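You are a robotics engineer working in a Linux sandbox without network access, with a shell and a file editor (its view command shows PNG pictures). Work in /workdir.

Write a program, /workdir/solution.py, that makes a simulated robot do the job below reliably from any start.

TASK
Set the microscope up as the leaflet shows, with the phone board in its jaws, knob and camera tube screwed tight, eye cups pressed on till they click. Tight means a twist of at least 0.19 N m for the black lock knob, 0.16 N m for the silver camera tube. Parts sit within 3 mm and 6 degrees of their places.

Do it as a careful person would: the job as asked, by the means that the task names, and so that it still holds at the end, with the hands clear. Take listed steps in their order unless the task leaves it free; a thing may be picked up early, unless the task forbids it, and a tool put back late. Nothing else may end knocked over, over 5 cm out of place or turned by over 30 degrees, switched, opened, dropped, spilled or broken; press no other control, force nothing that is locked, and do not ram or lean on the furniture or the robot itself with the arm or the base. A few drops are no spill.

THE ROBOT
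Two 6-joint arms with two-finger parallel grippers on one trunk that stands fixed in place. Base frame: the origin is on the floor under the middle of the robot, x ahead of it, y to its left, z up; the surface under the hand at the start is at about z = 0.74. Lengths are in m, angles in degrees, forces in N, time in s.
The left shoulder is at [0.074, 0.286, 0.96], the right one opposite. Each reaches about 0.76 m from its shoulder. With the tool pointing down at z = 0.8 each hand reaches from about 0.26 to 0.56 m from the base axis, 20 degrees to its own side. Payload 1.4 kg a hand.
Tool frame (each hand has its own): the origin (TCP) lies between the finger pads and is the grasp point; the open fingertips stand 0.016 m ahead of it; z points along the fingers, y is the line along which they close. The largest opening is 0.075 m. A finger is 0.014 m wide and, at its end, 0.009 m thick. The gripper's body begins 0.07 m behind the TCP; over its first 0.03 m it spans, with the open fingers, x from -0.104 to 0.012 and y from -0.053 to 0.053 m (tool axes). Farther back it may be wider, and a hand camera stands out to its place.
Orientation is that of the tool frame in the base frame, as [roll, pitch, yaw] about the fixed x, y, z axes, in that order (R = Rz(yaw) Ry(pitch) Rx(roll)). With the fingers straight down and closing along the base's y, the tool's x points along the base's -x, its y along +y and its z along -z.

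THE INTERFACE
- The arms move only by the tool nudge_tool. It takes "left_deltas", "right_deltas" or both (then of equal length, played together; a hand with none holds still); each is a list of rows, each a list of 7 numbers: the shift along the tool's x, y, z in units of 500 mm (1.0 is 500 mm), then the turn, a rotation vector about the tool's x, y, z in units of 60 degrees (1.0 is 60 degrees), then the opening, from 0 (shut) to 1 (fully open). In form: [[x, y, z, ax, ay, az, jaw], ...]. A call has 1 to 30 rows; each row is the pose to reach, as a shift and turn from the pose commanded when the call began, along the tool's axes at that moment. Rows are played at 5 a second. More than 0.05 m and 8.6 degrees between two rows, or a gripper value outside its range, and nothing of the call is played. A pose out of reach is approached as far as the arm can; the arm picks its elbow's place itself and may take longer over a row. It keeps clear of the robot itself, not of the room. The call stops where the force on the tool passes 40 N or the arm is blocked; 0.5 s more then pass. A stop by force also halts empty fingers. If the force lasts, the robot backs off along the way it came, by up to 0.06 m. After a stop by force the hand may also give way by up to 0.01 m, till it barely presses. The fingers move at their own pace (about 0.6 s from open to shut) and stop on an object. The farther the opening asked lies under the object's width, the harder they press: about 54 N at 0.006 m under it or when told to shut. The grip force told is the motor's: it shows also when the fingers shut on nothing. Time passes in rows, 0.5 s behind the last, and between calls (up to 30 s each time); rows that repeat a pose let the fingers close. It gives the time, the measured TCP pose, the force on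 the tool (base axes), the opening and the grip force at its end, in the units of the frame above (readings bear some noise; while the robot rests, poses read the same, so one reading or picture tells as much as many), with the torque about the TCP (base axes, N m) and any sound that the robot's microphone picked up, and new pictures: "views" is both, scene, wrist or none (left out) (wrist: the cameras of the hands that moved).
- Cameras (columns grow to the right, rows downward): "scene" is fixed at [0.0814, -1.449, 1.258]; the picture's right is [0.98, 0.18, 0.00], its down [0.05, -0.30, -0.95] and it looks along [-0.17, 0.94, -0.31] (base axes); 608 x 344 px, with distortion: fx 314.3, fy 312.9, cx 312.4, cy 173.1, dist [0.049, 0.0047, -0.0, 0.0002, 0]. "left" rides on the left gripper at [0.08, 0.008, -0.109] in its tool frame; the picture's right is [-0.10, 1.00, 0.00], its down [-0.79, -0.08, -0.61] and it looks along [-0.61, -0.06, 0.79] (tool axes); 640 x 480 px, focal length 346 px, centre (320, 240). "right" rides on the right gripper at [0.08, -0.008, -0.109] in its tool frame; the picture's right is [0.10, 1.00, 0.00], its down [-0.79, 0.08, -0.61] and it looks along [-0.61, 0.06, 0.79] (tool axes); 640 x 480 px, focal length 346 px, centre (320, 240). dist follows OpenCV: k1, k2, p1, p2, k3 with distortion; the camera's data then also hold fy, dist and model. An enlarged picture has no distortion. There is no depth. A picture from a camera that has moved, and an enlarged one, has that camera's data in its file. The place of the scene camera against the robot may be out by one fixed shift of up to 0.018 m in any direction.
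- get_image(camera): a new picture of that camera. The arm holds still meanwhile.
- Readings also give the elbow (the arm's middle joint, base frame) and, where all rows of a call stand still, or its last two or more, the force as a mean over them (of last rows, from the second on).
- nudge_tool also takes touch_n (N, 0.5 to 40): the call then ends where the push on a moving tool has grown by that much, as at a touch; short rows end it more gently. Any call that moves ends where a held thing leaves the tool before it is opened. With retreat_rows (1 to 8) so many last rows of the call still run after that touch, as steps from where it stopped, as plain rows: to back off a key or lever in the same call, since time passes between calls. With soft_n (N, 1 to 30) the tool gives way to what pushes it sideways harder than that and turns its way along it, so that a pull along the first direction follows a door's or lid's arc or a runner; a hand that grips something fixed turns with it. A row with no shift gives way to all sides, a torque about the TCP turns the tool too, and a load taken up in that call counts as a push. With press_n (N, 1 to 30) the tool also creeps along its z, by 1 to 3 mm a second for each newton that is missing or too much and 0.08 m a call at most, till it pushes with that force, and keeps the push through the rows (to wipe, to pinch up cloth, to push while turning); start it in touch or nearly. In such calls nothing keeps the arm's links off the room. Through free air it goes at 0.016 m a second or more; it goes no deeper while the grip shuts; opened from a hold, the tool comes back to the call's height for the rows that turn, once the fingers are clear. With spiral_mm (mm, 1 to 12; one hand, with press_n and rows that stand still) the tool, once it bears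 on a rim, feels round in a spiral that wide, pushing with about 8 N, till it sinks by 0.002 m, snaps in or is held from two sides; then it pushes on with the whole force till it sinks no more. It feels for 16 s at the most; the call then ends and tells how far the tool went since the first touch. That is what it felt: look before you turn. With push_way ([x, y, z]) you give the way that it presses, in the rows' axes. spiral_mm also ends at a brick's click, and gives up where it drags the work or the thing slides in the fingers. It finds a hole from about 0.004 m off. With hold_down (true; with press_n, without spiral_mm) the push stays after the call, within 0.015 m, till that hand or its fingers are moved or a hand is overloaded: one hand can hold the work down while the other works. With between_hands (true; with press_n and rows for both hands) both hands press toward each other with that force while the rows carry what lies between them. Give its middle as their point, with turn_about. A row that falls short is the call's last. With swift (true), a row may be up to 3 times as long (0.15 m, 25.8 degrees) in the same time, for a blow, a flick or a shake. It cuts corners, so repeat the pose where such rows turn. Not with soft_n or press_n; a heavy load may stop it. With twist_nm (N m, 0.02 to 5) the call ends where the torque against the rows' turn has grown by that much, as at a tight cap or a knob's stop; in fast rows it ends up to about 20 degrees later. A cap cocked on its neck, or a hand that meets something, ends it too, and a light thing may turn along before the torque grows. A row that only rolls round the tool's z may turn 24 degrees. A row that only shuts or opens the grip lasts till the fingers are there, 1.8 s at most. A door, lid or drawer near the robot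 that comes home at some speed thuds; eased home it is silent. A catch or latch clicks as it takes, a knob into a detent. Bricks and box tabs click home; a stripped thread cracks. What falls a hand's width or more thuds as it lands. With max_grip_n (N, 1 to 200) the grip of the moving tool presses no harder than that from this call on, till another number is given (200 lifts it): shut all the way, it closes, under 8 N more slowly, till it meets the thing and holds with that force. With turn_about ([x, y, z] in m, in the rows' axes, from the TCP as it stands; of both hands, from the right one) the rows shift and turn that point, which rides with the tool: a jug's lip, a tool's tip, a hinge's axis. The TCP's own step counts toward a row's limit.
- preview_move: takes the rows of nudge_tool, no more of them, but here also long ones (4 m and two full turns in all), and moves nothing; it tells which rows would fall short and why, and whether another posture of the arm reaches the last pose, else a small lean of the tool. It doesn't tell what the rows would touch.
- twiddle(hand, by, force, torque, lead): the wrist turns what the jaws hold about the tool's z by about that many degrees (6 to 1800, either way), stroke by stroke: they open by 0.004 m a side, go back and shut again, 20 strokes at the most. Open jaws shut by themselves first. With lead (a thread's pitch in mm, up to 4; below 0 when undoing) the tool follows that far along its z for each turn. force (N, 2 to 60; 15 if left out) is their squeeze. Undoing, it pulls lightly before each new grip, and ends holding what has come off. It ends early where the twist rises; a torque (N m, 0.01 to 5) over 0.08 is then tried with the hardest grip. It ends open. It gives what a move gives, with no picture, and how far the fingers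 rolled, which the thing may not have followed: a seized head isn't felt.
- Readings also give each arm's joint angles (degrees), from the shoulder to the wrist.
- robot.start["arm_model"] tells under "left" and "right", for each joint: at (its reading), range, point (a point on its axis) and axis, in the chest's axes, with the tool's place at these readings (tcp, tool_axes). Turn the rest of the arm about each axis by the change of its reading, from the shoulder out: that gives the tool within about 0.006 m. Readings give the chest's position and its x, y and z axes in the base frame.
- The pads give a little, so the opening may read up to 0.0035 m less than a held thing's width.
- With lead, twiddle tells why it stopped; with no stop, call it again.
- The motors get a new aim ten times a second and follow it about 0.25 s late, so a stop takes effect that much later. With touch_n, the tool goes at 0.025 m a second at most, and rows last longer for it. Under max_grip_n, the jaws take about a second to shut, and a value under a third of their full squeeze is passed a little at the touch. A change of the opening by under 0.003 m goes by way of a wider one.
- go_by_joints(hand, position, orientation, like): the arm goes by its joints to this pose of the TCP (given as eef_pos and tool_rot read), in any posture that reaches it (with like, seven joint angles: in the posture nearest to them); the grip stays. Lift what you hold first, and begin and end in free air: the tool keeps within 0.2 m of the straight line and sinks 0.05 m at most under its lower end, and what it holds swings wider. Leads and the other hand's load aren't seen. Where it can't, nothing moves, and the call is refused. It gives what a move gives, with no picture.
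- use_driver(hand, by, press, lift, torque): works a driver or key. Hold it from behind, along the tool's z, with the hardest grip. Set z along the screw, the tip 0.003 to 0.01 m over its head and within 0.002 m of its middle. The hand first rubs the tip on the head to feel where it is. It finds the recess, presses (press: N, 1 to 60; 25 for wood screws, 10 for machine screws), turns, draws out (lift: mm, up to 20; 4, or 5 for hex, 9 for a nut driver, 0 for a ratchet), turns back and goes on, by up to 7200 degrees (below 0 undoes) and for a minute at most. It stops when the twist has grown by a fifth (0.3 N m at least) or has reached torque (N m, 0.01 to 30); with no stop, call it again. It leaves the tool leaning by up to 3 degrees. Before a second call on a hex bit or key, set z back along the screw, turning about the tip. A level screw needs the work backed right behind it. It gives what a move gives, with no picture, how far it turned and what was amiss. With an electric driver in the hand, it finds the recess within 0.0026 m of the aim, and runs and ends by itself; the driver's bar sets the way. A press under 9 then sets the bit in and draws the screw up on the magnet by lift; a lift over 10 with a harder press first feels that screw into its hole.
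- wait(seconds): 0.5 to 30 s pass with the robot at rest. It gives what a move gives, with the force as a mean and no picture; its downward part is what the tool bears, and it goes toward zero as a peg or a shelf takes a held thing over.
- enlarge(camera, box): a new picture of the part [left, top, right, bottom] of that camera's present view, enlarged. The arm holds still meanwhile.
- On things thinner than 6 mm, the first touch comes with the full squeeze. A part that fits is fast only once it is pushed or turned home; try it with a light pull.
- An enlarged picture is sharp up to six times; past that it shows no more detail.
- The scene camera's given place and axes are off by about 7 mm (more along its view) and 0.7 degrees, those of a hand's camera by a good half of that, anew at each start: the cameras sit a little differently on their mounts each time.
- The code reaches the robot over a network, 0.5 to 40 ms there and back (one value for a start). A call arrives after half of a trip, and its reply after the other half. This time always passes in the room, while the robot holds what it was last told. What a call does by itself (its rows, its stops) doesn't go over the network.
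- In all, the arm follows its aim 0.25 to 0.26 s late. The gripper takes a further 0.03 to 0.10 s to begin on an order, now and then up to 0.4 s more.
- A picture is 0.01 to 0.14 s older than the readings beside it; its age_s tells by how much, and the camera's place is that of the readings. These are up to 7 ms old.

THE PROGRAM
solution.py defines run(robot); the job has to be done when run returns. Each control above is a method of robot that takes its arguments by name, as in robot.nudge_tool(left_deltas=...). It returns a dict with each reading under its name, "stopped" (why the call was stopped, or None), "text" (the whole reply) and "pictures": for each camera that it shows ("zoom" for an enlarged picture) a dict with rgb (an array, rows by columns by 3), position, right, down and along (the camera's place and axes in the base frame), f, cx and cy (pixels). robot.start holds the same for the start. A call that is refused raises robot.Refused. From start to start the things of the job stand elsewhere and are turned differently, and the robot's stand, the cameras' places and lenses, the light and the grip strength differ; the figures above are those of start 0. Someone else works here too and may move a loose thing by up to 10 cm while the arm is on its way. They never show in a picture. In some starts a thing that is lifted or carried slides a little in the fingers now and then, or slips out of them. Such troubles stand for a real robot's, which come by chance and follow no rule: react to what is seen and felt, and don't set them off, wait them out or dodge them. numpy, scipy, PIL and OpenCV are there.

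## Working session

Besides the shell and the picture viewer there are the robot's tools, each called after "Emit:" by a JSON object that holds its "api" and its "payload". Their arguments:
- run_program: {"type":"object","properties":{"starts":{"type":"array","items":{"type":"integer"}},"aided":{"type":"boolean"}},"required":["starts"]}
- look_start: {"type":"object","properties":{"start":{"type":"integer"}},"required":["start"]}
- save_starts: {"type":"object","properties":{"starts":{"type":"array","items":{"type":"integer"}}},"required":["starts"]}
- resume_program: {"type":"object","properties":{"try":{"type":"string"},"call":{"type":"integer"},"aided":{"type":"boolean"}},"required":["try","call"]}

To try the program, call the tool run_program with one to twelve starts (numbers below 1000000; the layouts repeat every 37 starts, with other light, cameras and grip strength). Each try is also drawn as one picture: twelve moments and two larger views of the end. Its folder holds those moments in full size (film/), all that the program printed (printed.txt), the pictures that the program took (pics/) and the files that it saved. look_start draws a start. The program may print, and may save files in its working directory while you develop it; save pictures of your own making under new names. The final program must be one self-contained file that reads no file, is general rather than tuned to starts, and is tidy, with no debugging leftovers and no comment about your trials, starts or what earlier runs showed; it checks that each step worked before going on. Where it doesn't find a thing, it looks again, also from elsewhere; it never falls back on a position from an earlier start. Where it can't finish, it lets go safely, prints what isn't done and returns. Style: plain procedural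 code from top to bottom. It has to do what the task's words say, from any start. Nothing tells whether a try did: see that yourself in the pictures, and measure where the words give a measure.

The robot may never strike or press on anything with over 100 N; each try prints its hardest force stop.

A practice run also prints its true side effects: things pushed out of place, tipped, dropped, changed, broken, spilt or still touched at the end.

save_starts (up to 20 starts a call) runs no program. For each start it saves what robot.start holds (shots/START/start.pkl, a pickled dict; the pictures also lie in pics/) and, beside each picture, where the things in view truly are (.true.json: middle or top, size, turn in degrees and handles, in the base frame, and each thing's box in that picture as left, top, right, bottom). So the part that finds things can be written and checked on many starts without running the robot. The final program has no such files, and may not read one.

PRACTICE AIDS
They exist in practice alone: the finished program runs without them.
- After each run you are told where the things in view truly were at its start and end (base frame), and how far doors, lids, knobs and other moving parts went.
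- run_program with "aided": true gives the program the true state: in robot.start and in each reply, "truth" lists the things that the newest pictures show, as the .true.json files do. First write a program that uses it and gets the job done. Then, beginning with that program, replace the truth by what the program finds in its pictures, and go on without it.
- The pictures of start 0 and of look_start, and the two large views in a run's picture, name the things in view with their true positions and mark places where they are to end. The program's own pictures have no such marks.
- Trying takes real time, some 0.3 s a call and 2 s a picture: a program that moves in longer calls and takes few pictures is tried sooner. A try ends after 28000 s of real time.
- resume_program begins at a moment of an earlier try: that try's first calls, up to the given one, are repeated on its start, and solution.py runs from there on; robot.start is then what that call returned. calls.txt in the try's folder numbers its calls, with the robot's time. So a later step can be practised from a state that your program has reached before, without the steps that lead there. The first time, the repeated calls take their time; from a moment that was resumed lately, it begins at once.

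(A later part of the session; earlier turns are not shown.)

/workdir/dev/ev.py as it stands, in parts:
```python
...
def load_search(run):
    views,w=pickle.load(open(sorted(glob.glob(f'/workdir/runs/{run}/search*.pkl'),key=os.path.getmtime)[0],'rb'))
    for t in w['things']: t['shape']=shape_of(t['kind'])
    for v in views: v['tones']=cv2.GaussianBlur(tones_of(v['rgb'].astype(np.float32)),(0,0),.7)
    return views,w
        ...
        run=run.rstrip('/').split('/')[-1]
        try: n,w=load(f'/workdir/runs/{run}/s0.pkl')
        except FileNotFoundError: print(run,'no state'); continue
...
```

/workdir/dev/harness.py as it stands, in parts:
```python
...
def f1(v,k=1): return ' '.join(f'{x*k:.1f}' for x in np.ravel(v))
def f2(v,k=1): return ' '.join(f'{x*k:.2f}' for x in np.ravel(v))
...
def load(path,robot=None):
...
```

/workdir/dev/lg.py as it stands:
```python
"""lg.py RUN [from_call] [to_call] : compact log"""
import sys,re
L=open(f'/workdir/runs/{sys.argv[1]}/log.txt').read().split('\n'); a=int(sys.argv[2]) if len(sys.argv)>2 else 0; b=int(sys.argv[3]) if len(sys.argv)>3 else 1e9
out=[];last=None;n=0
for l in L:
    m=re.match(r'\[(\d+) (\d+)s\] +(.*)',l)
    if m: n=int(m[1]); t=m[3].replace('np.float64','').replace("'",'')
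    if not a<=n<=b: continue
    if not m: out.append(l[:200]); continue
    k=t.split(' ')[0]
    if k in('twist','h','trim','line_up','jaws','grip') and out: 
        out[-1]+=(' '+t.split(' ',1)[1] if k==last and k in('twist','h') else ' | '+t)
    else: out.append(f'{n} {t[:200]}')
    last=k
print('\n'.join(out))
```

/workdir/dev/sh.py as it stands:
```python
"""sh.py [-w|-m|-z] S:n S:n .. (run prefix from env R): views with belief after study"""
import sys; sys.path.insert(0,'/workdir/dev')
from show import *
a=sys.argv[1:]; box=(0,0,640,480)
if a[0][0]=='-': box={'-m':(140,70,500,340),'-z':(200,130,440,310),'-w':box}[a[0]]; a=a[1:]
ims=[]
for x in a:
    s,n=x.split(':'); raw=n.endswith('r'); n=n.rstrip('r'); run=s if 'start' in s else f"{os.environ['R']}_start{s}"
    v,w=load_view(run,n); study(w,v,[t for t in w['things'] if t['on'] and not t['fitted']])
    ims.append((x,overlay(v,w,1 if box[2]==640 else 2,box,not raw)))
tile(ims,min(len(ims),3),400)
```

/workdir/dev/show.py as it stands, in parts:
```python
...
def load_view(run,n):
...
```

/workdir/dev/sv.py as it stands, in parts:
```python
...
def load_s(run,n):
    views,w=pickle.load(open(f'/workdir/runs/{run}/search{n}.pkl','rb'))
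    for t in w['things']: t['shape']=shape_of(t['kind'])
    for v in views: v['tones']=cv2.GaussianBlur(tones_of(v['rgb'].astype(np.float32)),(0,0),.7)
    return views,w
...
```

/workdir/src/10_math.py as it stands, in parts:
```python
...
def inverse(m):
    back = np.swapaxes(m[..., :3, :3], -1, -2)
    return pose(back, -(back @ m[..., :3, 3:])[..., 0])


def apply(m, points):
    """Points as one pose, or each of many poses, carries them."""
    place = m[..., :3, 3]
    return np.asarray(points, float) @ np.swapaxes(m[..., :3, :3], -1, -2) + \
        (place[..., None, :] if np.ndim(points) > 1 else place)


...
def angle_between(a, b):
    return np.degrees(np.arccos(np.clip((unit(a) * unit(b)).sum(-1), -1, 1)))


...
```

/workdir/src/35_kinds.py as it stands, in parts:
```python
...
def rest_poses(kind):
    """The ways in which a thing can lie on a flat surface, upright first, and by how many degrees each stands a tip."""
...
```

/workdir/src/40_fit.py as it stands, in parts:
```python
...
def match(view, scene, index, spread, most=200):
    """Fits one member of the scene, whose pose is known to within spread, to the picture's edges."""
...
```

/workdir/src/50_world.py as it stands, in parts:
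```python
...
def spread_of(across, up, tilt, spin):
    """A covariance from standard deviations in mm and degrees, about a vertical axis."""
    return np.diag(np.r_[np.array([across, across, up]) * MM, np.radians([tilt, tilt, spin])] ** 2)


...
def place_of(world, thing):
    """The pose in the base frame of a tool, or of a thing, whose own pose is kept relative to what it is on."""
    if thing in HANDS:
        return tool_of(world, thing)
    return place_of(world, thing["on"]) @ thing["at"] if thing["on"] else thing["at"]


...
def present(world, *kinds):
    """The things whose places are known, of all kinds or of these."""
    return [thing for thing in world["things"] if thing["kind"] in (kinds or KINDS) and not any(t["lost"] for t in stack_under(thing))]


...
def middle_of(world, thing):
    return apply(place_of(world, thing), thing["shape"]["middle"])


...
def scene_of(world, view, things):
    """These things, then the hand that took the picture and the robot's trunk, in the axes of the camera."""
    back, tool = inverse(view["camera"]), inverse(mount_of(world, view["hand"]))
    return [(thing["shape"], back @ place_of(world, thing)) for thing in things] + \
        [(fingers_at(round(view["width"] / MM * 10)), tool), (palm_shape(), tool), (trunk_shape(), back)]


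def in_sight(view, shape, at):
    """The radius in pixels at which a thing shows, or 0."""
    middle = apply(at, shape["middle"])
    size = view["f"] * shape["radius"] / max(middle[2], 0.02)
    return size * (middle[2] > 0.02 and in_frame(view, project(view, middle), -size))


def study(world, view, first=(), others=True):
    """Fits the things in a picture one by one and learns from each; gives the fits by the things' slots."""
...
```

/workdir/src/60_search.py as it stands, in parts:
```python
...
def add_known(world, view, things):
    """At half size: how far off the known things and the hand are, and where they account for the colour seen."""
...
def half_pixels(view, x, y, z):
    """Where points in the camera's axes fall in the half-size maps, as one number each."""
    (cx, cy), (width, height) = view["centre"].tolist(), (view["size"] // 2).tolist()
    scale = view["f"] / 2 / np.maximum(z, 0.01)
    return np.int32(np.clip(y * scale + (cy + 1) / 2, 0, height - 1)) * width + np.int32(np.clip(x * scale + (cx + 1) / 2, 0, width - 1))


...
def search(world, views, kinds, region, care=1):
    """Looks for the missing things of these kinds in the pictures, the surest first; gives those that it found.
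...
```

View /workdir/tmp/a.png

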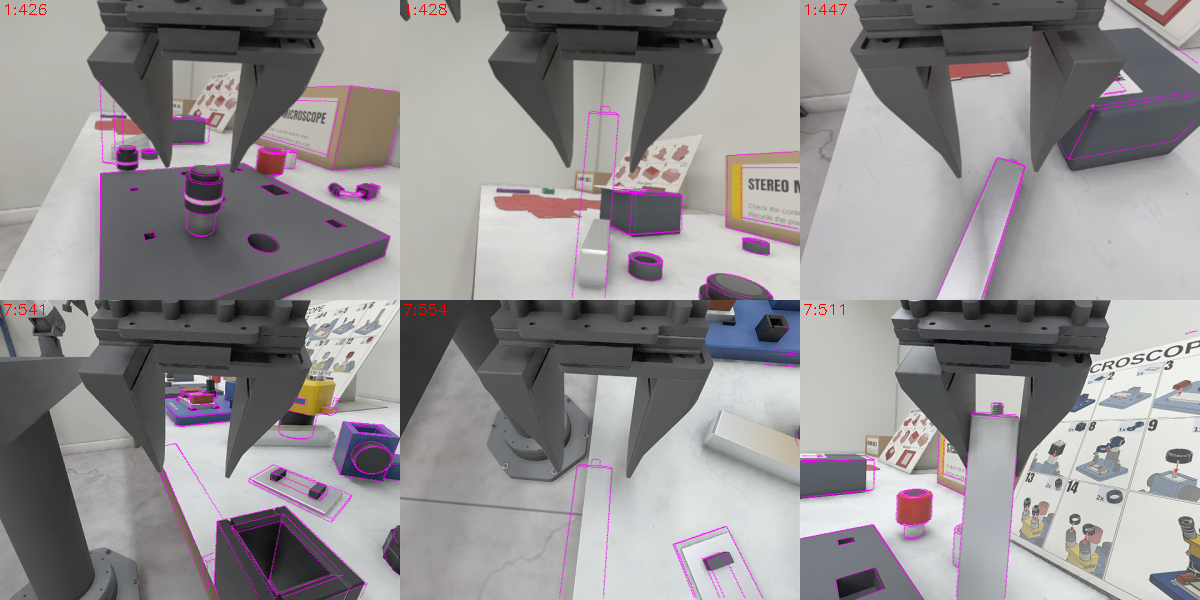

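```bash
cd /workdir && grep -n "SOUND\|FAR\|STOPPED\|SHORT\|MOVE\|PRINT\|SHOVE" runs/042_start1/log.txt | sed 's/np.float64//g' | cut -c1-150 | awk -F'[[ ]' '$2<430' | head -50; ls runs/042_start1 | grep search | head; cat dev/sv.py
```

```text
63:[88 776s] MOVE plate ('right', (2.33), '347.2 -378.8 rest 0', 'tilt', 0, '-22.0 27.2 127.8 23.9 88.6 80.1')
70:[96 813s] MOVE plate ('right', (0.37), 'goal', 'tilt', 0, '22.5 43.4 91.7 43.2 87.9 -68.1')
81:[109 866s] MOVE jaw ('left', (5.58), '509.7 267.0 rest 0', 'tilt', 0, '-1.2 59.0 67.0 58.4 91.3 50.1')
88:[118 909s] MOVE jaw ('left', (4.63), '305.0 -80.0 rest 0', 'tilt', 0, '49.3 54.0 76.2 53.9 90.5 79.5')
95:[124 938s] MOVE jaw ('right', (1.27), '306.2 -81.2 rest 0', 'tilt', 0, '50.5 31.0 116.8 30.4 88.0 -70.8')
97:[130 960s] PRINT Trying again: the jaw is not where it was.
107:[136 1001s] MOVE jaw ('right', (2.23), '308.2 -79.8 rest 37', 'tilt', 15, '46.4 28.3 120.4 30.8 103.3 106.0')
114:[142 1025s] MOVE jaw ('right', (0.36), 'goal', 'tilt', 26, '35.3 62.0 62.5 68.9 109.3 -52.0')
126:[151 1063s] MOVE jaw ('right', (1.7), '415.8 -48.1 rest 0', 'tilt', 8, '35.7 49.8 81.4 40.3 90.6 25.0')
133:[157 1087s] MOVE jaw ('right', (0.47), 'goal', 'tilt', 8, '7.5 36.3 100.5 41.9 96.3 96.9')
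146:[166 1122s] MOVE board ('right', (2.16), '329.1 -495.8 rest 0', 'tilt', 8, '-36.8 30.4 117.9 25.0 94.6 48.6')
154:[172 1146s] MOVE board ('right', (0.46), 'goal', 'tilt', 8, '14.3 38.1 97.2 44.4 96.2 103.7')
175:[194 1221s] MOVE lamp None
176:[194 1231s] MOVE lamp ('left', (12.72), '632.6 71.1 rest 52', 'tilt', 30, '23.3 73.8 38.2 44.5 103.9 20.5')
184:[204 1285s] MOVE lamp ('left', (11.69), '290.0 413.3 rest 68', 'tilt', 46, '1.6 21.9 145.2 20.0 137.1 92.9')
188:[209 1316s] SOUND ['heard: thud, thud']
192:[211 1325s] MOVE lamp ('left', (8.41), '289.5 412.6 rest 68', 'tilt', 24, '7.8 23.6 144.4 20.1 114.8 -80.8')
194:[214 1339s] PRINT Trying again: the lamp is not where it was.
231:[317 1788s] PRINT Trying again: the lamp was not found.
245:[329 1858s] MOVE lamp None
246:[329 1877s] MOVE lamp ('left', (14.68), '164.7 545.3 rest 90', 'tilt', 0, '-67.3 21.7 136.4 26.3 92.0 26.5')
248:[331 1890s] PRINT Trying again: the lamp is not where it was.
274:[413 2174s] MOVE knob ('right', (1.84), '614.0 -418.6 rest 0', 'tilt', 38, '-17.3 66.7 54.3 38.6 54.9 -58.3')
275:[413 2176s] MOVE body ('right', (0.64), '491.1 -381.9 rest 0', 'tilt', 8, '-7.3 47.9 75.0 48.6 85.4 -24.4')
276:[413 2182s] MOVE eyepiece ('right', (6.68), '642.2 -134.4 rest 0', 'tilt', 52, '27.3 74.9 39.3 35.0 133.8 38.3')
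278:[413 2183s] MOVE eyepiece ('right', (0.41), '642.2 -134.4 rest 0', 'tilt', 37, '19.9 65.0 55.9 22.4 101.9 19.8')
286:[420 2211s] MOVE eyepiece ('right', (0.19), 'goal', 'tilt', 39, '42.9 41.7 95.6 3.0 76.6 -14.4')
293:[426 2232s] MOVE column ('right', (4.52), '392.3 337.9 rest 0', 'tilt', 60, '65.3 75.5 36.1 5.6 94.5 4.6')
295:[428 2238s] PRINT Trying again: the column is not where it was.
search136.pkl
search220.pkl
search226.pkl
search260.pkl
search297.pkl
search305.pkl
search311.pkl
search317.pkl
search323.pkl
search329.pkl
"""sv.py RUN N.. : pictures of a search with the belief"""
import sys; sys.path.insert(0,'/workdir/dev')
from harness import *
def load_s(run,n):
    views,w=pickle.load(open(f'/workdir/runs/{run}/search{n}.pkl','rb'))
    for t in w['things']: t['shape']=shape_of(t['kind'])
    for v in views: v['tones']=cv2.GaussianBlur(tones_of(v['rgb'].astype(np.float32)),(0,0),.7)
    return views,w
if __name__=='__main__':
    ims=[]
    for n in sys.argv[2:]:
        views,w=load_s(sys.argv[1],n)
        for v in views[:3]:
            th=[t for t in present(w) if in_sight(v,t['shape'],inverse(v['camera'])@place_of(w,t))]
            ims.append((n,draw(v,scene_of(w,v,th),range(len(th)))))
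    tile(ims,3,420)
```

```bash
cd /workdir && ls runs/042_start1/v*.pkl | sed 's/.*\/v//;s/.pkl//' | sort -n | awk '$1>118 && $1<216' | tr '\n' ' '; R=042 python dev/sh.py 1:124 1:130 1:204 1:207 1:211 1:214; python dev/lg.py 042_start1 204 214 | cut -c1-200
```

```text
120 124 130 132 134 136 138 142 144 151 153 157 159 166 168 172 174 183 194 199 204 207 211 214 204 grip (0.60, slid, 4.0)
204 look lamp 0.60/1.4 [0.1 2.0 -0.0 | 0.7 0.2 0.1] err 14.4 -18.4 -0.8
204 MOVE lamp (left, (11.69), 290.0 413.3 rest 68, tilt, 46, 1.6 21.9 145.2 20.0 137.1 92.9) | grip (0.67, slid, 0.2)
207 look 
208 follow 23.0 off(world) 0.5 -0.7 -1.0 ang 0.6 F 0.4 0.6 1.7
209 SOUND [heard: thud, thud] | jaws 28.7 0.2
210 follow 45.0 off(world) -1.4 1.0 -0.9 ang 0.6 F -0.1 1.8 -2.9
211 look lamp 0.07/0.9 [-1.2 -0.1 -0.1 | -0.0 -0.3 -0.7] err -413.3 259.3 -4.5
211 MOVE lamp (left, (8.41), 289.5 412.6 rest 68, tilt, 24, 7.8 23.6 144.4 20.1 114.8 -80.8)
214 look lamp 0.06/2.9 [-7.2 -0.5 1.0 | -0.4 -0.7 0.5] err -413.8 259.1 -4.2
214 PRINT Trying again: the lamp is not where it was.
214 FIND AGAIN lamp
```

View /workdir/tmp/a.png

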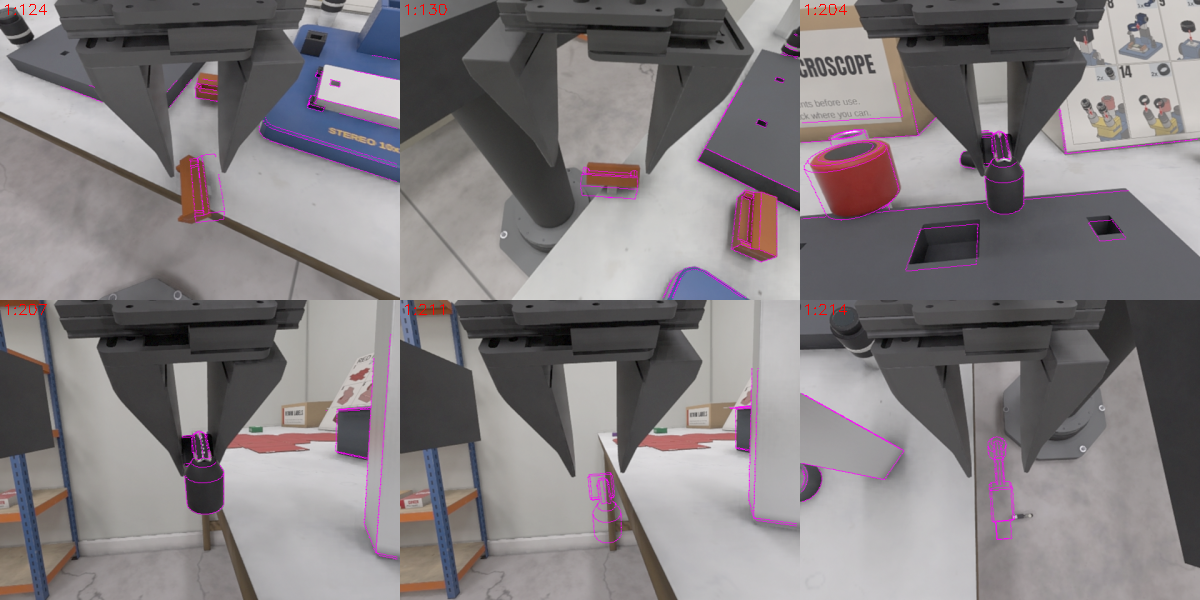

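```bash
cd /workdir && cat > tmp/t50.py <<'E'
import sys; sys.path.insert(0,'/workdir/dev')
from show import *
import glob,re
run='042_start1'
ns=sorted(int(re.findall(r'v(\d+)',f)[-1]) for f in glob.glob(f'/workdir/runs/{run}/v*.pkl'))
for n in ns:
    if 210<n<430:
        v,w=load_view(run,str(n)); c=[t for t in w['things'] if t['kind']=='column'][0]
        f=study(w,v,[c],others=False).get(c['slot'])
        print(n,v['hand'],f and round(f['fit'],2),f1(v['q']))
from sv import load_s
for n in (260,297,329):
    views,w=load_s(run,n); c=[t for t in w['things'] if t['kind']=='column'][0]
    out=[]
    for v in views:
        sc=scene_of(w,v,[c]); f=match(v,sc,0,spread_of(3,1,1,2)) if in_sight(v,*sc[0]) else None
        out.append(v['hand'][0]+(str(round(f['fit'],2)) if f else '-'))
    print(n,out)
E
python tmp/t50.py
```

```text
Traceback (most recent call last):
  File "/workdir/tmp/t50.py", line 10, in <module>
    print(n,v['hand'],f and round(f['fit'],2),f1(v['q']))
                                              ^^
NameError: name 'f1' is not defined
```

```bash
cd /workdir && sed -i 's/^import glob,re/import glob,re\nfrom harness import f1/' tmp/t50.py && python tmp/t50.py
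```

```text
211 left 0.7 9.0 17.9 141.2 36.1 136.1 104.0
214 left 0.79 11.8 15.2 141.1 33.0 114.6 -76.1
216 left 0.07 -19.9 8.1 114.2 65.2 91.1 10.6
218 left 0.12 -6.3 -12.6 124.5 68.8 103.5 74.8
220 left 0.07 -27.5 -14.9 126.4 65.0 81.8 -45.5
222 left 0.14 -18.7 -8.4 109.0 81.7 91.2 3.8
224 left 0.12 -0.8 -17.2 117.6 79.4 103.0 71.0
226 left 0.08 -34.4 -15.7 117.3 78.6 80.1 -61.3
301 left 0.19 36.6 -15.7 133.4 68.3 91.0 0.0
303 left None 45.2 -21.2 128.7 79.7 97.5 39.9
305 left None 53.6 -15.2 126.0 80.2 95.4 -32.3
307 left None 40.3 -0.3 124.7 66.9 87.6 2.8
309 left None 44.3 -23.8 132.2 73.5 92.6 38.1
311 left None 24.9 -14.9 129.0 75.4 77.0 -63.6
313 left None 47.0 4.7 120.6 66.9 87.6 4.5
315 left 0.14 57.4 -24.9 133.1 70.0 96.1 45.6
317 left None 38.4 -22.2 132.1 71.2 78.4 -73.1
319 left 0.08 -17.8 8.0 113.7 65.1 91.7 2.7
321 left 0.11 -7.5 -15.2 126.5 66.8 102.6 63.1
323 left 0.07 -28.5 -13.1 125.4 66.4 80.5 -56.8
325 left 0.04 -18.8 -8.1 108.8 81.7 91.1 -6.9
327 left 0.08 -2.9 -20.7 120.0 78.1 101.8 58.2
329 left 0.13 -35.2 -11.9 114.4 79.9 79.2 -73.3
331 left None -67.2 13.0 133.5 37.4 91.9 26.2
333 left None -61.0 5.3 117.3 65.0 92.2 -4.3
335 left None -52.8 -20.6 130.4 66.6 101.5 52.6
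337 left 0.15 -74.3 -13.7 125.6 69.0 80.0 -67.7
339 left 0.18 -62.7 -11.9 112.0 82.2 92.4 11.6
341 left None -42.3 -17.4 117.7 82.1 104.3 81.7
343 left 0.14 -78.7 -21.2 120.1 78.8 81.3 -54.0
415 right None 20.7 54.6 67.6 22.0 102.3 21.4
420 right None 19.9 63.0 53.3 27.7 101.3 18.6
422 right 0.07 42.9 38.1 92.9 9.1 77.1 -13.9
426 right 0.09 41.8 32.8 102.1 5.0 76.0 -15.3
428 right 0.15 65.8 59.1 63.4 -4.5 94.7 4.7
260 ['l-', 'l0.15', 'l0.14', 'l0.12', 'l-', 'l-', 'l0.11', 'l0.15', 'r-', 'r0.17', 'r-', 'r-', 'r0.38', 'r0.15', 'r-', 'r-']
297 ['l-', 'l-', 'l0.17', 'l0.06', 'l-', 'l-', 'l0.15', 'l0.12', 'r-', 'r-', 'r-', 'r-', 'r0.08', 'r0.23', 'r-', 'r-']
329 ['l0.06', 'l0.16', 'l0.16']
```

```bash
cd /workdir && cat dev/why.py; python dev/lg.py 042_start5 158 260 | grep "MOVE\|SHOVE\|FOUND\|PRINT\|FAIL" | cut -c1-150 | head -40; echo; grep -n "MOVE\|SHOVE\|FOUND jaw\|PRINT\|FAIL" runs/042_start10/log.txt | sed 's/np.float64//g' | cut -c1-130 | sed -n 1,40p
```

```text
"""why.py STATE STEP : why is there no move"""
import sys; sys.path.insert(0,'/workdir/dev')
from harness import *
from collections import Counter
def blockers(w,thing,hand,stops,L):
    outs=np.array([stops[k]['way']*(stops[k]['travel']+.02) for k in L['stop']]); c=Counter()
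    wide=L['opening']
    bad={}
    for name,P,least in (('at',L['tool'],.0015),('out',pose(None,outs)@L['tool'],.005),('back',L['tool']@shift(z=-BACK_OFF),.005)):
        q=reading_for(w,hand,P); bad['lim']=bad.get('lim',False)|(slack_of(q)<2); bad['trunk']=bad.get('trunk',False)|(3*trunk_room(hand,q,wide)<least)
        C,r=arm_balls(frames_at(w,hand,q),wide); bad['table']=bad.get('table',False)|((C[...,2]-TABLE-r).min(1)<least)
        for t in present(w):
            if t is not thing: bad[t['kind']]=bad.get(t['kind'],False)|((solid_distance(t['shape'],apply(inverse(place_of(w,t)),C))-r).min(1)<least)
    return Counter('+'.join(k for k in bad if bad[k][i]) or 'ok' for i in range(len(L))).most_common(40)
def why(w,step):
    kind=step[0]; goals=seat_stations(w,kind,free_seats(w,*step[:3]),step[3]*MM)
    for thing in [t for t in w['things'] if t['kind']==kind and not t['fitted']]:
        print(kind,f1(middle_of(w,thing),1e3),'tilt',f1(angle_between(place_of(w,thing)[:3,2],UP)),'yaw',f1(heading(place_of(w,thing))),'base',f1(present(w,'base')[0]['at'][:2,3],1e3),f1(heading(present(w,'base')[0]['at'])))
        g,wd,gp=grasps_of(kind); stops=[station(place_of(w,thing),travel=thing['sunk'])]+goals
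        L=np.concatenate(links_at(w,thing,stops,0,g,wd)+[skewed_links(w,thing,g,wd)])
        for s in range(len(stops)):
            for h,hand in enumerate(HANDS):
                l=L[(L['stop']==s)&(L['hand']==h)]
                if len(l):
                    b=blockers(w,thing,hand,stops,l); b=sorted(b,key=lambda x:(x[0]!='ok',x[0].count('+'),-x[1]))[:6]
                    print('  stop',s,hand,len(l),' '.join(f'{k}:{v}' for k,v in b))
if __name__=='__main__':
    for a in sys.argv[1:]:
        s,i=a.split(':'); w=load(f'/workdir/tmp/dry{s}_{i}.pkl' if '/' not in s else s)[1]; why(w,STEPS[int(i.strip('f'))])
158 FOUND jaw 558.0 139.5 750.0 tilt 89
158 MOVE jaw None
158 MOVE jaw None
158 MOVE jaw None
158 SHOVE jaw (left, -6.5 24.1 0.0)
169 FOUND jaw 557.3 152.5 750.0 tilt 89
169 MOVE jaw None
169 MOVE jaw None
169 MOVE jaw None
169 SHOVE jaw (left, 0.0 70.0 0.0)
180 FOUND jaw 559.2 214.3 750.0 tilt 89
180 MOVE jaw None
180 MOVE jaw None
180 MOVE jaw None
180 SHOVE jaw (left, -11.6 43.5 0.0)
191 FOUND jaw 554.5 245.9 750.0 tilt 89
191 MOVE jaw None
191 MOVE jaw None
191 MOVE jaw None
191 SHOVE jaw (left, -6.5 24.1 0.0)
202 FOUND jaw 551.1 260.2 750.0 tilt 89
202 MOVE jaw None
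202 MOVE jaw None
202 MOVE jaw None
202 PRINT Trying again: no way was found to bring the jaw to its place.
202 MOVE jaw None
202 MOVE jaw None
202 MOVE jaw None
202 PRINT Trying again: no way was found to bring the jaw to its place.
202 MOVE jaw None
202 MOVE jaw None
202 MOVE jaw None
202 FAILED jaw Trouble(no way was found to bring the jaw to its place)
202 MOVE lamp (left, (8.47), 605.0 169.8 rest 91, tilt, 47, 1.6 69.4 51.9 46.0 45.9 -82.1)
202 MOVE lamp (left, (14.91), 537.0 95.4 rest 90, tilt, 22, 26.4 65.4 53.6 37.7 83.9 -29.8)
208 MOVE lamp (left, (5.35), 498.0 204.0 rest 0, tilt, 44, -5.3 56.1 82.6 44.9 48.5 75.7) | grip (0.65, slid, 0.6)
221 MOVE lamp (left, (0.68), 499.0 204.3 rest 5, tilt, 28, 16.0 34.9 105.8 10.3 99.3 7.6)
228 MOVE lamp (left, (0.14), goal, tilt, 22, 59.2 57.4 57.0 43.3 78.9 -37.9) | grip (0.68, slid, 0.5)
238 MOVE lamp (left, (15.62), 537.1 95.4 rest 90, tilt, 22, 26.3 65.2 53.8 37.5 83.9 -29.8)
245 MOVE lamp (left, (13.12), 405.3 101.4 rest 90, tilt, 21, 33.9 39.5 96.8 40.6 70.1 -94.3) | grip (0.66, slid, 0.5)

10:[53 415s] FOUND jaw 254.7 27.2 750.0 tilt 90
21:[53 415s] FOUND jaw 455.6 359.2 750.4 tilt 52
26:[59 536s] FOUND jaw 254.8 27.7 750.0 tilt 90
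42:[78 650s] FOUND jaw 456.8 358.8 750.2 tilt 42
57:[86 693s] MOVE plate ('right', (2.34), '245.3 -304.7 rest 0', 'tilt', 0, '10.7 12.4 150.4 15.0 90.4 -59.1')
64:[94 733s] MOVE plate ('right', (0.25), 'goal', 'tilt', 0, '44.8 28.7 116.7 31.6 90.0 -50.9')
75:[102 811s] MOVE jaw None
76:[102 811s] MOVE jaw ('left', (2.14), '450.1 352.6 rest 41', 'tilt', 12, '-13.7 60.6 65.1 62.4 83.0 19.9')
83:[111 860s] MOVE jaw ('left', (0.48), 'goal', 'tilt', 30, '53.1 32.9 108.4 8.6 70.8 -30.8')
95:[122 941s] MOVE jaw None
96:[122 980s] MOVE jaw None
98:[122 1033s] MOVE jaw None
99:[122 1034s] SHOVE jaw ('left', '70.0 0.0 0.0')
110:[133 1110s] FOUND jaw 318.9 24.7 750.0 tilt 89
114:[133 1121s] MOVE jaw None
115:[133 1128s] MOVE jaw None
117:[133 1178s] MOVE jaw None
118:[133 1179s] SHOVE jaw ('left', '17.7 -17.7 0.0')
128:[144 1258s] FOUND jaw 337.3 6.5 750.0 tilt 89
132:[144 1270s] MOVE jaw None
133:[144 1286s] MOVE jaw None
135:[144 1350s] MOVE jaw None
136:[144 1356s] SHOVE jaw None
137:[144 1450s] SHOVE jaw None
138:[144 1450s] PRINT Trying again: no way was found to bring the jaw to its place.
139:[144 1455s] MOVE jaw None
140:[144 1463s] MOVE jaw None
142:[144 1520s] MOVE jaw None
143:[144 1529s] SHOVE jaw None
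144:[144 1605s] SHOVE jaw None
145:[144 1605s] PRINT Trying again: no way was found to bring the jaw to its place.
146:[144 1613s] MOVE jaw None
147:[144 1620s] MOVE jaw None
149:[144 1721s] MOVE jaw None
150:[144 1730s] SHOVE jaw ('left', '-45.0 0.0 0.0')
160:[155 1800s] FOUND jaw 297.6 7.4 750.0 tilt 89
164:[155 1872s] MOVE jaw None
165:[155 1922s] MOVE jaw None
167:[155 2011s] MOVE jaw None
168:[155 2013s] SHOVE jaw ('right', '17.7 17.7 0.0')
```

```bash
cd /workdir && python dev/why.py runs/042_start5/f1.pkl:1 runs/042_start10/f1.pkl:1; grep -n "def jaw_pieces" -A14 src/30_parts.py; python - <<'E'
import sys; sys.path.insert(0,'/workdir/dev')
from harness import *
r,f=rest_poses('jaw')
for a,b in zip(r,f): print(round(float(angle_between(a[:3,2],UP))),f2(a[2,:3]),round(b,1))
for s in (5,10):
    w=load(f'/workdir/runs/042_start{s}/f1.pkl')[1]
    print([f2(t['at'][2,:3]) for t in w['things'] if t['kind']=='jaw' and not t['fitted']])
E
```

```text
jaw 551.9 260.9 749.8 tilt 89.4 yaw 113.4 base 408.3 -127.0 178.9
  stop 0 left 502 ok:246 tray:143 table:28 cup:13 lim:9 table+tray:32
  stop 1 left 56 ok:10 plate:26 base:2 base+plate:10 tray+plate:4 table+tray+plate:2
  stop 1 right 138 ok:26 plate:42 lim:4 base:3 base+plate:37 lim+plate:1
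jaw 309.9 9.7 749.9 tilt 89.0 yaw 136.0 base 335.6 -110.0 -87.0
  stop 0 left 332 base:63 eyepiece:30 base+eyepiece:90 base+jaw:17 table+eyepiece:11 tray+eyepiece:7
  stop 0 right 350 eyepiece:185 base+eyepiece:74 table+eyepiece:25 tray+eyepiece:22 table+base+eyepiece:8 base+plate+eyepiece:4
  stop 1 left 111 ok:18 plate:30 lim:3 base:2 trunk+plate:22 base+plate:12
  stop 1 right 185 ok:39 plate:44 body:10 base:1 base+plate:32 trunk+plate:16
31:def jaw_pieces():
32-    stop = [(18.5, 18), (23, 18), (23, 23.3), (20.9, 23.3), (18.5, 21)]
33-    return [block(4, 4, 0, 9.8, "silver", mm(-2.6), bevel=0.8), block(10, 23, 9, 18, "brown"),
34-            filling(extrude([(-10, 18), (4, 18), (4, 23.4), (0.5, 27), (-10, 27)], -23, 23, "brown", mm()),
35-                    block(7, 23, 18, 27, "brown", mm(-3))),
36-            extrude(stop, -10, -4, "brown", turn("z", 90)), extrude(stop, 4, 10, "brown", turn("z", -90))]
37-
38-
39-def board_pieces():
40-    return [block(34.5, 18, 0, 1, "green", corner=1.2, steps=1), block(14.8, 17.2, 1, 4, "beige", mm(-7)),
41-            block(7, 10, 1, 3, "black", mm(19, 4))]
42-
43-
44-def lamp_pieces():
45-    return [block(6, 6, 0, 18, "silver", bevel=1), block(9, 9, 17, 45.2, "black", bevel=1.4, corner=1.41, steps=1),
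0 0.00 0.00 1.00 6.3
24 0.00 0.41 0.91 11.2
24 0.00 -0.41 0.91 11.2
44 -0.69 0.00 0.72 12.3
90 1.00 0.00 0.00 40.8
90 -1.00 0.00 0.00 30.9
90 0.00 1.00 0.00 18.2
90 0.00 -1.00 0.00 18.2
159 -0.36 0.00 -0.93 11.9
180 0.00 0.00 -1.00 9.4
['1.00 -0.01 0.01']
['1.00 -0.02 0.02']
```

```bash
cd /workdir && cat tmp/t40.py; ls tmp/*.py | tr '\n' ' '
```

```text
import sys,re; sys.path.insert(0,'/workdir/dev')
from harness import *
for s in sys.argv[1:]:
    rec={r[0]:r for r in pickle.load(open(f'/workdir/runs/042_start{s}/rec.pkl','rb'))}
    seen=0
    for l in open(f'/workdir/runs/042_start{s}/log.txt'):
        m=re.match(r'\[(\d+) .*SHORT.*\(row (\d+): the arm would meet.*short by ([\d.]+) m',l)
        if m and int(m[1]) in rec and int(m[1])>5:
            n,h,A,read,load,F,Tq,width=rec[int(m[1])]; A=np.vstack([*A]); r=trunk_room(h,A,width); rr=trunk_room(h,read[None],width)[0]; T=forward(h,read)
            fr=link_frames(h,read)
            if abs(A[-1]-read).max()>1.6: print(s,n,h[0],'row',m[2],'/',len(A),'short',m[3],'w',f1(width,1e3),'room aim min',f1(r.min(),1e3),'last',f1(r[-1],1e3),'read',f1(rr,1e3),'tcp',f1(T[:3,3],1e3),'z',f2(T[:3,2]),'x',f2(T[:3,0]),'q',f1(read))
tmp/e1.py tmp/e2.py tmp/e3.py tmp/t.py tmp/t10.py tmp/t11.py tmp/t12.py tmp/t13.py tmp/t2.py tmp/t20.py tmp/t21.py tmp/t22.py tmp/t23.py tmp/t24.py tmp/t3.py tmp/t30.py tmp/t31.py tmp/t32.py tmp/t33.py tmp/t34.py tmp/t35.py tmp/t36.py tmp/t37.py tmp/t38.py tmp/t39.py tmp/t4.py tmp/t40.py tmp/t5.py tmp/t50.py tmp/t6.py tmp/t7.py tmp/t8.py tmp/t9.py 
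```

```bash
cd /workdir && python tmp/t40.py 0 5 8 10 16 2>&1 | cut -c1-220 | head -70
```

```text
0 86 r row 17 / 17 short 0.006 w 72.0 room aim min 2.3 last 2.3 read 7.1 tcp 226.7 -325.2 807.6 z -0.05 0.12 -0.99 x -0.27 0.95 0.13 q -25.1 4.2 146.0 35.2 84.8 48.7
0 94 r row 11 / 12 short 0.007 w 0.0 room aim min 4.8 last 4.8 read 22.2 tcp 226.5 -399.6 814.5 z -0.04 -0.02 -1.00 x 0.09 1.00 -0.02 q -39.7 2.8 142.8 35.5 92.3 55.6
0 106 r row 6 / 13 short 0.004 w 0.0 room aim min 0.9 last 0.9 read 6.1 tcp 169.7 -454.6 787.9 z -0.02 0.01 -1.00 x -0.99 0.13 0.02 q -46.0 9.5 144.2 27.3 90.4 -38.7
0 127 r row 9 / 13 short 0.005 w 0.0 room aim min 2.3 last 2.3 read 5.9 tcp 170.5 -458.8 774.9 z -0.04 -0.04 -1.00 x -1.00 0.07 0.04 q -44.1 12.6 145.4 22.4 93.2 -39.8
0 138 r row 18 / 18 short 0.005 w 0.0 room aim min 3.5 last 3.5 read 7.4 tcp 169.9 -458.5 803.3 z -0.02 -0.00 -1.00 x -1.00 0.03 0.02 q -45.4 6.3 143.0 31.6 91.0 -43.4
0 140 r row 6 / 13 short 0.006 w 0.0 room aim min -2.5 last -2.5 read 8.1 tcp 171.3 -458.8 792.6 z -0.01 0.00 -1.00 x -1.00 0.03 0.01 q -45.6 8.5 143.8 28.5 90.4 -43.9
0 542 r row 10 / 14 short 0.005 w 45.7 room aim min -0.8 last -0.8 read 11.5 tcp 197.1 183.8 868.1 z -0.49 0.84 -0.25 x 0.08 -0.24 -0.97 q 58.8 36.9 113.9 -32.5 31.5 -21.6
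0 560 r row 11 / 14 short 0.005 w 45.7 room aim min 0.3 last 0.3 read 9.3 tcp 195.4 187.8 869.7 z -0.46 0.81 -0.37 x 0.13 -0.35 -0.93 q 60.8 34.5 108.6 -15.2 37.3 -28.3
0 578 r row 10 / 14 short 0.006 w 45.7 room aim min -4.5 last -4.5 read 10.8 tcp 199.1 184.4 861.5 z -0.50 0.86 -0.13 x 0.01 -0.14 -0.99 q 57.5 42.7 116.7 -53.9 27.9 -10.5
0 597 r row 12 / 15 short 0.006 w 45.7 room aim min -2.2 last -2.2 read 8.9 tcp 193.6 188.4 874.6 z -0.43 0.76 -0.49 x 0.19 -0.46 -0.87 q 62.8 33.2 102.4 0.4 43.4 -33.2
0 610 l row 9 / 19 short 0.004 w 39.6 room aim min 18.1 last 28.6 read 36.8 tcp 168.1 245.1 940.0 z 0.04 -0.07 -1.00 x -0.82 0.57 -0.07 q 26.6 -27.7 134.0 70.1 87.5 -8.5
0 614 l row 10 / 14 short 0.006 w 39.6 room aim min 5.9 last 5.9 read 21.1 tcp 182.5 215.3 879.2 z 0.03 0.01 -1.00 x -0.89 -0.45 -0.03 q 22.9 -19.2 143.5 54.5 91.1 49.6
0 630 r row 12 / 15 short 0.003 w 45.7 room aim min -2.5 last -2.5 read 7.3 tcp 192.7 193.2 875.9 z -0.39 0.70 -0.60 x 0.23 -0.56 -0.80 q 65.0 34.7 94.3 13.4 49.6 -36.1
0 645 l row 12 / 14 short 0.004 w 39.6 room aim min 0.2 last 0.2 read 4.6 tcp 183.2 207.8 869.8 z 0.02 -0.01 -1.00 x 0.90 0.44 0.02 q 53.9 -27.9 151.1 55.6 90.7 -100.3
0 655 l row 12 / 14 short 0.005 w 45.6 room aim min -0.4 last -0.4 read 6.6 tcp 185.1 210.5 881.0 z -0.04 0.11 -0.99 x -0.43 0.89 0.12 q 44.3 -6.4 135.5 57.0 92.9 -19.9
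5 101 l row 1 / 14 short 0.008 w 61.8 room aim min -1.0 last 35.5 read 5.7 tcp 310.1 385.0 807.3 z 0.50 -0.07 -0.86 x -0.81 0.30 -0.50 q -22.4 -1.4 152.5 1.7 75.2 -37.6
8 265 r row 12 / 15 short 0.003 w 28.3 room aim min -5.1 last -5.1 read 8.9 tcp 226.5 280.4 777.2 z -0.39 0.54 -0.74 x 0.54 -0.52 -0.66 q 68.0 72.8 40.5 40.9 55.7 -57.1
8 276 l row 7 / 8 short 0.016 w 36.4 room aim min 5.6 last 5.6 read 14.7 tcp 216.2 307.5 827.3 z 0.06 -0.20 -0.98 x -0.49 0.85 -0.20 q -1.3 -14.0 152.4 38.3 78.3 -61.0
10 83 l row 8 / 14 short 0.008 w 74.9 room aim min 10.7 last 10.7 read 35.5 tcp 177.0 293.6 933.8 z -0.01 -0.04 -1.00 x -0.97 -0.25 0.02 q -4.2 -24.4 134.4 70.6 87.6 10.3
10 162 r row 6 / 14 short 0.006 w 0.0 room aim min -2.7 last -2.7 read 6.2 tcp 263.9 15.4 801.6 z 0.15 -0.14 -0.98 x 0.54 -0.82 0.20 q 67.5 41.2 93.3 49.6 101.0 -55.7
10 195 l row 10 / 14 short 0.003 w 34.0 room aim min 0.2 last 0.2 read 3.3 tcp 204.3 269.7 771.9 z -0.05 0.16 -0.99 x -0.46 0.87 0.17 q 29.0 12.4 150.2 24.5 96.8 -32.9
10 203 l row 8 / 18 short 0.006 w 34.0 room aim min 12.3 last 17.1 read 21.9 tcp 169.3 287.9 942.1 z 0.11 -0.01 -0.99 x -0.96 -0.26 -0.10 q -0.4 -33.9 136.2 71.3 89.4 14.5
10 205 l row 2 / 10 short 0.005 w 34.0 room aim min 14.9 last 17.1 read 27.3 tcp 173.2 305.8 943.4 z 0.12 -0.04 -0.99 x -0.98 0.15 -0.12 q -2.6 -33.0 135.4 70.9 87.2 -11.4
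16 94 r row 13 / 15 short 0.005 w 72.2 room aim min -1.8 last -1.8 read 9.6 tcp 244.1 -325.3 765.9 z 0.06 -0.10 -0.99 x -0.68 0.72 -0.11 q -11.2 9.5 150.9 15.1 94.9 35.2
16 106 r row 13 / 15 short 0.006 w 72.2 room aim min -2.0 last -2.0 read 10.2 tcp 243.5 -325.7 765.9 z 0.06 -0.10 -0.99 x -0.68 0.72 -0.11 q -11.5 9.6 150.7 15.4 94.8 35.0
16 118 r row 13 / 15 short 0.006 w 72.2 room aim min -2.4 last -2.4 read 8.7 tcp 242.3 -325.4 765.8 z 0.06 -0.10 -0.99 x -0.68 0.72 -0.11 q -11.5 9.2 151.3 15.0 94.7 34.9
16 309 r row 27 / 27 short 0.009 w 0.2 room aim min 4.3 last 4.3 read 14.2 tcp 204.4 -32.5 805.2 z 0.10 -0.21 -0.97 x -0.80 -0.59 0.05 q 63.7 34.2 103.3 51.0 100.8 27.8
```

```bash
cd /workdir && cp -r src tmp/src_042 && cat > tmp/t51.py <<'E'
import sys,glob,re; sys.path.insert(0,'/workdir/dev')
from sv import *
from PIL import Image
def find_edge(world, views):
    xs, ys = np.arange(0.0, 0.42, 0.004), np.arange(-0.6, 0.6, 0.02)
    cells = np.stack(np.meshgrid(xs, ys, TABLE), -1)[:, :, 0]
    steps, counts = 0.0, 0.5
    for view in views:
        add_known(world, view, present(world))
        x, y, z = np.moveaxis(apply(inverse(view["camera"]), cells), -1, 0)
        spots = half_pixels(view, x, y, z)
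        light, seen = np.log(cv2.pyrDown(view["rgb"]).min(2) + np.float32(20)).take(spots), view["depth"].take(spots) > np.maximum(z, 0.01)
        seen = seen[:, 2:] & seen[:, :-2] & (z[:, 2:] > 0.05)
        steps, counts = steps + seen * np.clip(light[:, 2:] - light[:, :-2], -0.15, 0.15), counts + seen
    lines = np.stack(np.meshgrid(np.arange(0.05, 0.38, 0.002), np.arange(-0.3, 0.3, 0.005)), -1).reshape(-1, 2)
    columns = np.clip(np.round((lines[:, :1] + lines[:, 1:] * ys) / 0.004).astype(int) - 1, 0, len(xs) - 3)
    scores = (steps / counts)[np.arange(len(ys)), columns].mean(1)
    return lines[scores.argmax()], scores.max(), steps / counts, scores[np.abs(lines[:,0]-lines[scores.argmax(),0])>0.025].max()
ims=[]
for s in (0,1,3,4,5,6,7,8,9,10,16,19):
    run=f'042_start{s}'; n=min(int(re.findall(r'search(\d+)',f)[-1]) for f in glob.glob(f'/workdir/runs/{run}/search*.pkl'))
    views,w=load_s(run,n); t=time.time()
    l,sc,m,s2=find_edge(w,views); w0=load(f'/workdir/runs/{run}/s0.pkl')[1]
    near=min((np.min(apply(place_of(w0,t),t['shape']['points'])@[1,-l[1],0])-l[0],t['kind']) for t in present(w0))
    ys=[middle_of(w0,t)[1] for t in present(w0,*PARTS)]
    print(s,n,len(views),l.round(3),round(sc,3),round(s2,3),'nearest',round(near[0],3),near[1],'y',f2([min(ys),max(ys)]),round(time.time()-t,1))
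    ims.append(np.uint8(np.clip(128+m.T[::-1,::-1]*850,0,255)).repeat(1,0).repeat(4,1))
Image.fromarray(np.vstack([np.hstack(ims[i:i+4]) for i in (0,4,8)])).save('/workdir/tmp/a.png')
E
python tmp/t51.py
```

```text
0 55 22 [ 0.154 -0.005] 0.098 0.034 nearest 0.007 column y -0.45 0.42 3.3
1 53 22 [0.302 0.03 ] 0.135 0.05 nearest 0.015 stand y -0.54 0.35 3.5
3 53 22 [ 0.244 -0.02 ] 0.126 0.035 nearest 0.016 stand y -0.36 0.48 3.5
4 53 22 [ 0.194 -0.02 ] 0.087 0.033 nearest 0.001 jaw y -0.47 0.42 3.5
5 53 22 [ 0.242 -0.02 ] 0.137 0.037 nearest 0.012 stand y -0.49 0.38 3.3
6 54 22 [0.156 0.015] 0.101 0.033 nearest 0.009 base y -0.51 0.42 3.0
7 54 22 [ 0.296 -0.035] 0.135 0.041 nearest 0.025 eyepiece y -0.57 0.41 3.2
8 53 22 [ 0.188 -0.01 ] 0.109 0.025 nearest -0.003 lamp y -0.40 0.48 3.2
9 53 22 [0.242 0.035] 0.132 0.027 nearest 0.024 eyepiece y -0.54 0.41 2.9
10 53 22 [0.184 0.005] 0.083 0.022 nearest -0.008 lamp y -0.48 0.42 3.0
16 53 22 [ 0.156 -0.015] 0.103 0.038 nearest -0.005 lamp y -0.53 0.43 3.1
19 53 22 [ 0.2   -0.005] 0.12 0.044 nearest 0.031 eyepiece y -0.53 0.40 3.4
```

View /workdir/tmp/a.png

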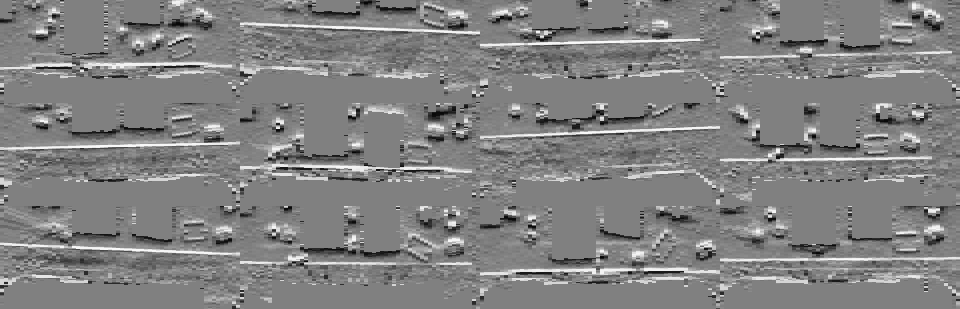

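```bash
cd /workdir && python - <<'E'
import re,glob,collections
out=collections.defaultdict(list)
for f in sorted(glob.glob('runs/042_start*/log.txt')):
    L=open(f).read().split('\n')
    for i,l in enumerate(L):
        m=re.search(r'guesses (\w+) (\d) (\d+) ([\d.]+)',l)
        if m and 'FOUND' in L[i+1]:
            errs=[re.search(r'err (\S+) (\S+) (\S+)',x) for x in L[i+2:i+5]]; errs=[e for e in errs if e]
            fits=[re.search(r'look \w+ ([\d.]+)/',x) for x in L[i+2:i+5]]; fits=[float(e[1]) for e in fits if e]
            e=max(abs(float(v)) for v in errs[-1].groups()) if errs else -1
            out[m[1],e>30].append((float(m[4]),round(max(fits,default=0),2)))
for k,v in sorted(out.items()): print(k,len(v),' '.join(f'{a:.2f}/{b:.2f}' for a,b in sorted(v)[:14]),'...',sorted(v)[-1])
E
grep -h SHORT runs/042_start*/log.txt | sed 's/.*(row [0-9]*: //; s/short by.*//' | sort | uniq -c; grep -h SHORT runs/042_start*/log.txt | grep -v "meet the" | cut -c1-200 | shuf -n 8 --random-source=src/10_math.py
```

```text
('body', False) 2 0.41/0.54 0.45/0.65 ... (0.45, 0.65)
('column', False) 9 0.56/0.73 0.57/0.73 0.60/0.74 0.60/0.75 0.61/0.75 0.62/0.73 0.63/0.76 0.64/0.71 0.65/0.76 ... (0.65, 0.76)
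('column', True) 7 0.30/0.59 0.30/0.64 0.31/0.48 0.32/0.49 0.32/0.49 0.32/0.50 0.33/0.54 ... (0.33, 0.54)
('cup', False) 2 0.64/0.00 0.76/0.83 ... (0.76, 0.83)
('eyepiece', False) 1 0.37/0.58 ... (0.37, 0.58)
('jaw', False) 49 0.31/0.67 0.38/0.73 0.44/0.63 0.49/0.70 0.50/0.76 0.51/0.70 0.52/0.63 0.53/0.61 0.54/0.74 0.55/0.66 0.56/0.64 0.56/0.64 0.56/0.78 0.57/0.78 ... (0.85, 0.89)
('jaw', True) 1 0.59/0.93 ... (0.59, 0.93)
('lamp', False) 29 0.43/0.53 0.43/0.54 0.43/0.56 0.49/0.61 0.50/0.62 0.50/0.69 0.51/0.58 0.53/0.59 0.53/0.61 0.53/0.63 0.58/0.64 0.58/0.67 0.58/0.78 0.59/0.67 ... (0.68, 0.75)
('lamp', True) 3 0.31/0.34 0.43/0.62 0.46/0.61 ... (0.46, 0.61)
('plate', False) 9 0.62/0.91 0.73/0.81 0.73/0.95 0.74/0.91 0.75/0.82 0.76/0.84 0.77/0.84 0.78/0.90 0.78/0.93 ... (0.78, 0.93)
('plate', True) 1 0.25/0.36 ... (0.25, 0.36)
      1 joint 4 at its end (1 is at the shoulder); 
      7 the arm can't take that pose from this posture; 
     29 the arm would meet the robot's body; 
[610 3313s] SHORT ar as the arm can: row 1 (row 1: the arm can't take that pose from this posture; short by 0.0 m and 3.0 degrees)
[579 3214s] SHORT ar as the arm can: row 1 (row 1: the arm can't take that pose from this posture; short by 0.0 m and 3.0 degrees)
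[1708 6464s] SHORT r as the arm can: row 1 (row 1: the arm can't take that pose from this posture; short by 0.0 m and 3.0 degrees)
[165 2059s] SHORT ar as the arm can: row 7 (row 7: joint 4 at its end (1 is at the shoulder); short by 0.007 m and 0.0 degrees)
[628 3402s] SHORT ar as the arm can: row 1 (row 1: the arm can't take that pose from this posture; short by 0.0 m and 3.0 degrees)
[1732 6551s] SHORT r as the arm can: row 1 (row 1: the arm can't take that pose from this posture; short by 0.0 m and 4.0 degrees)
[508 2619s] SHORT r as the arm can: row 1 (row 1: the arm can't take that pose from this posture; short by 0.0 m and 3.0 degrees)
[665 3517s] SHORT ar as the arm can: row 1 (row 1: the arm can't take that pose from this posture; short by 0.0 m and 3.0 degrees)
```

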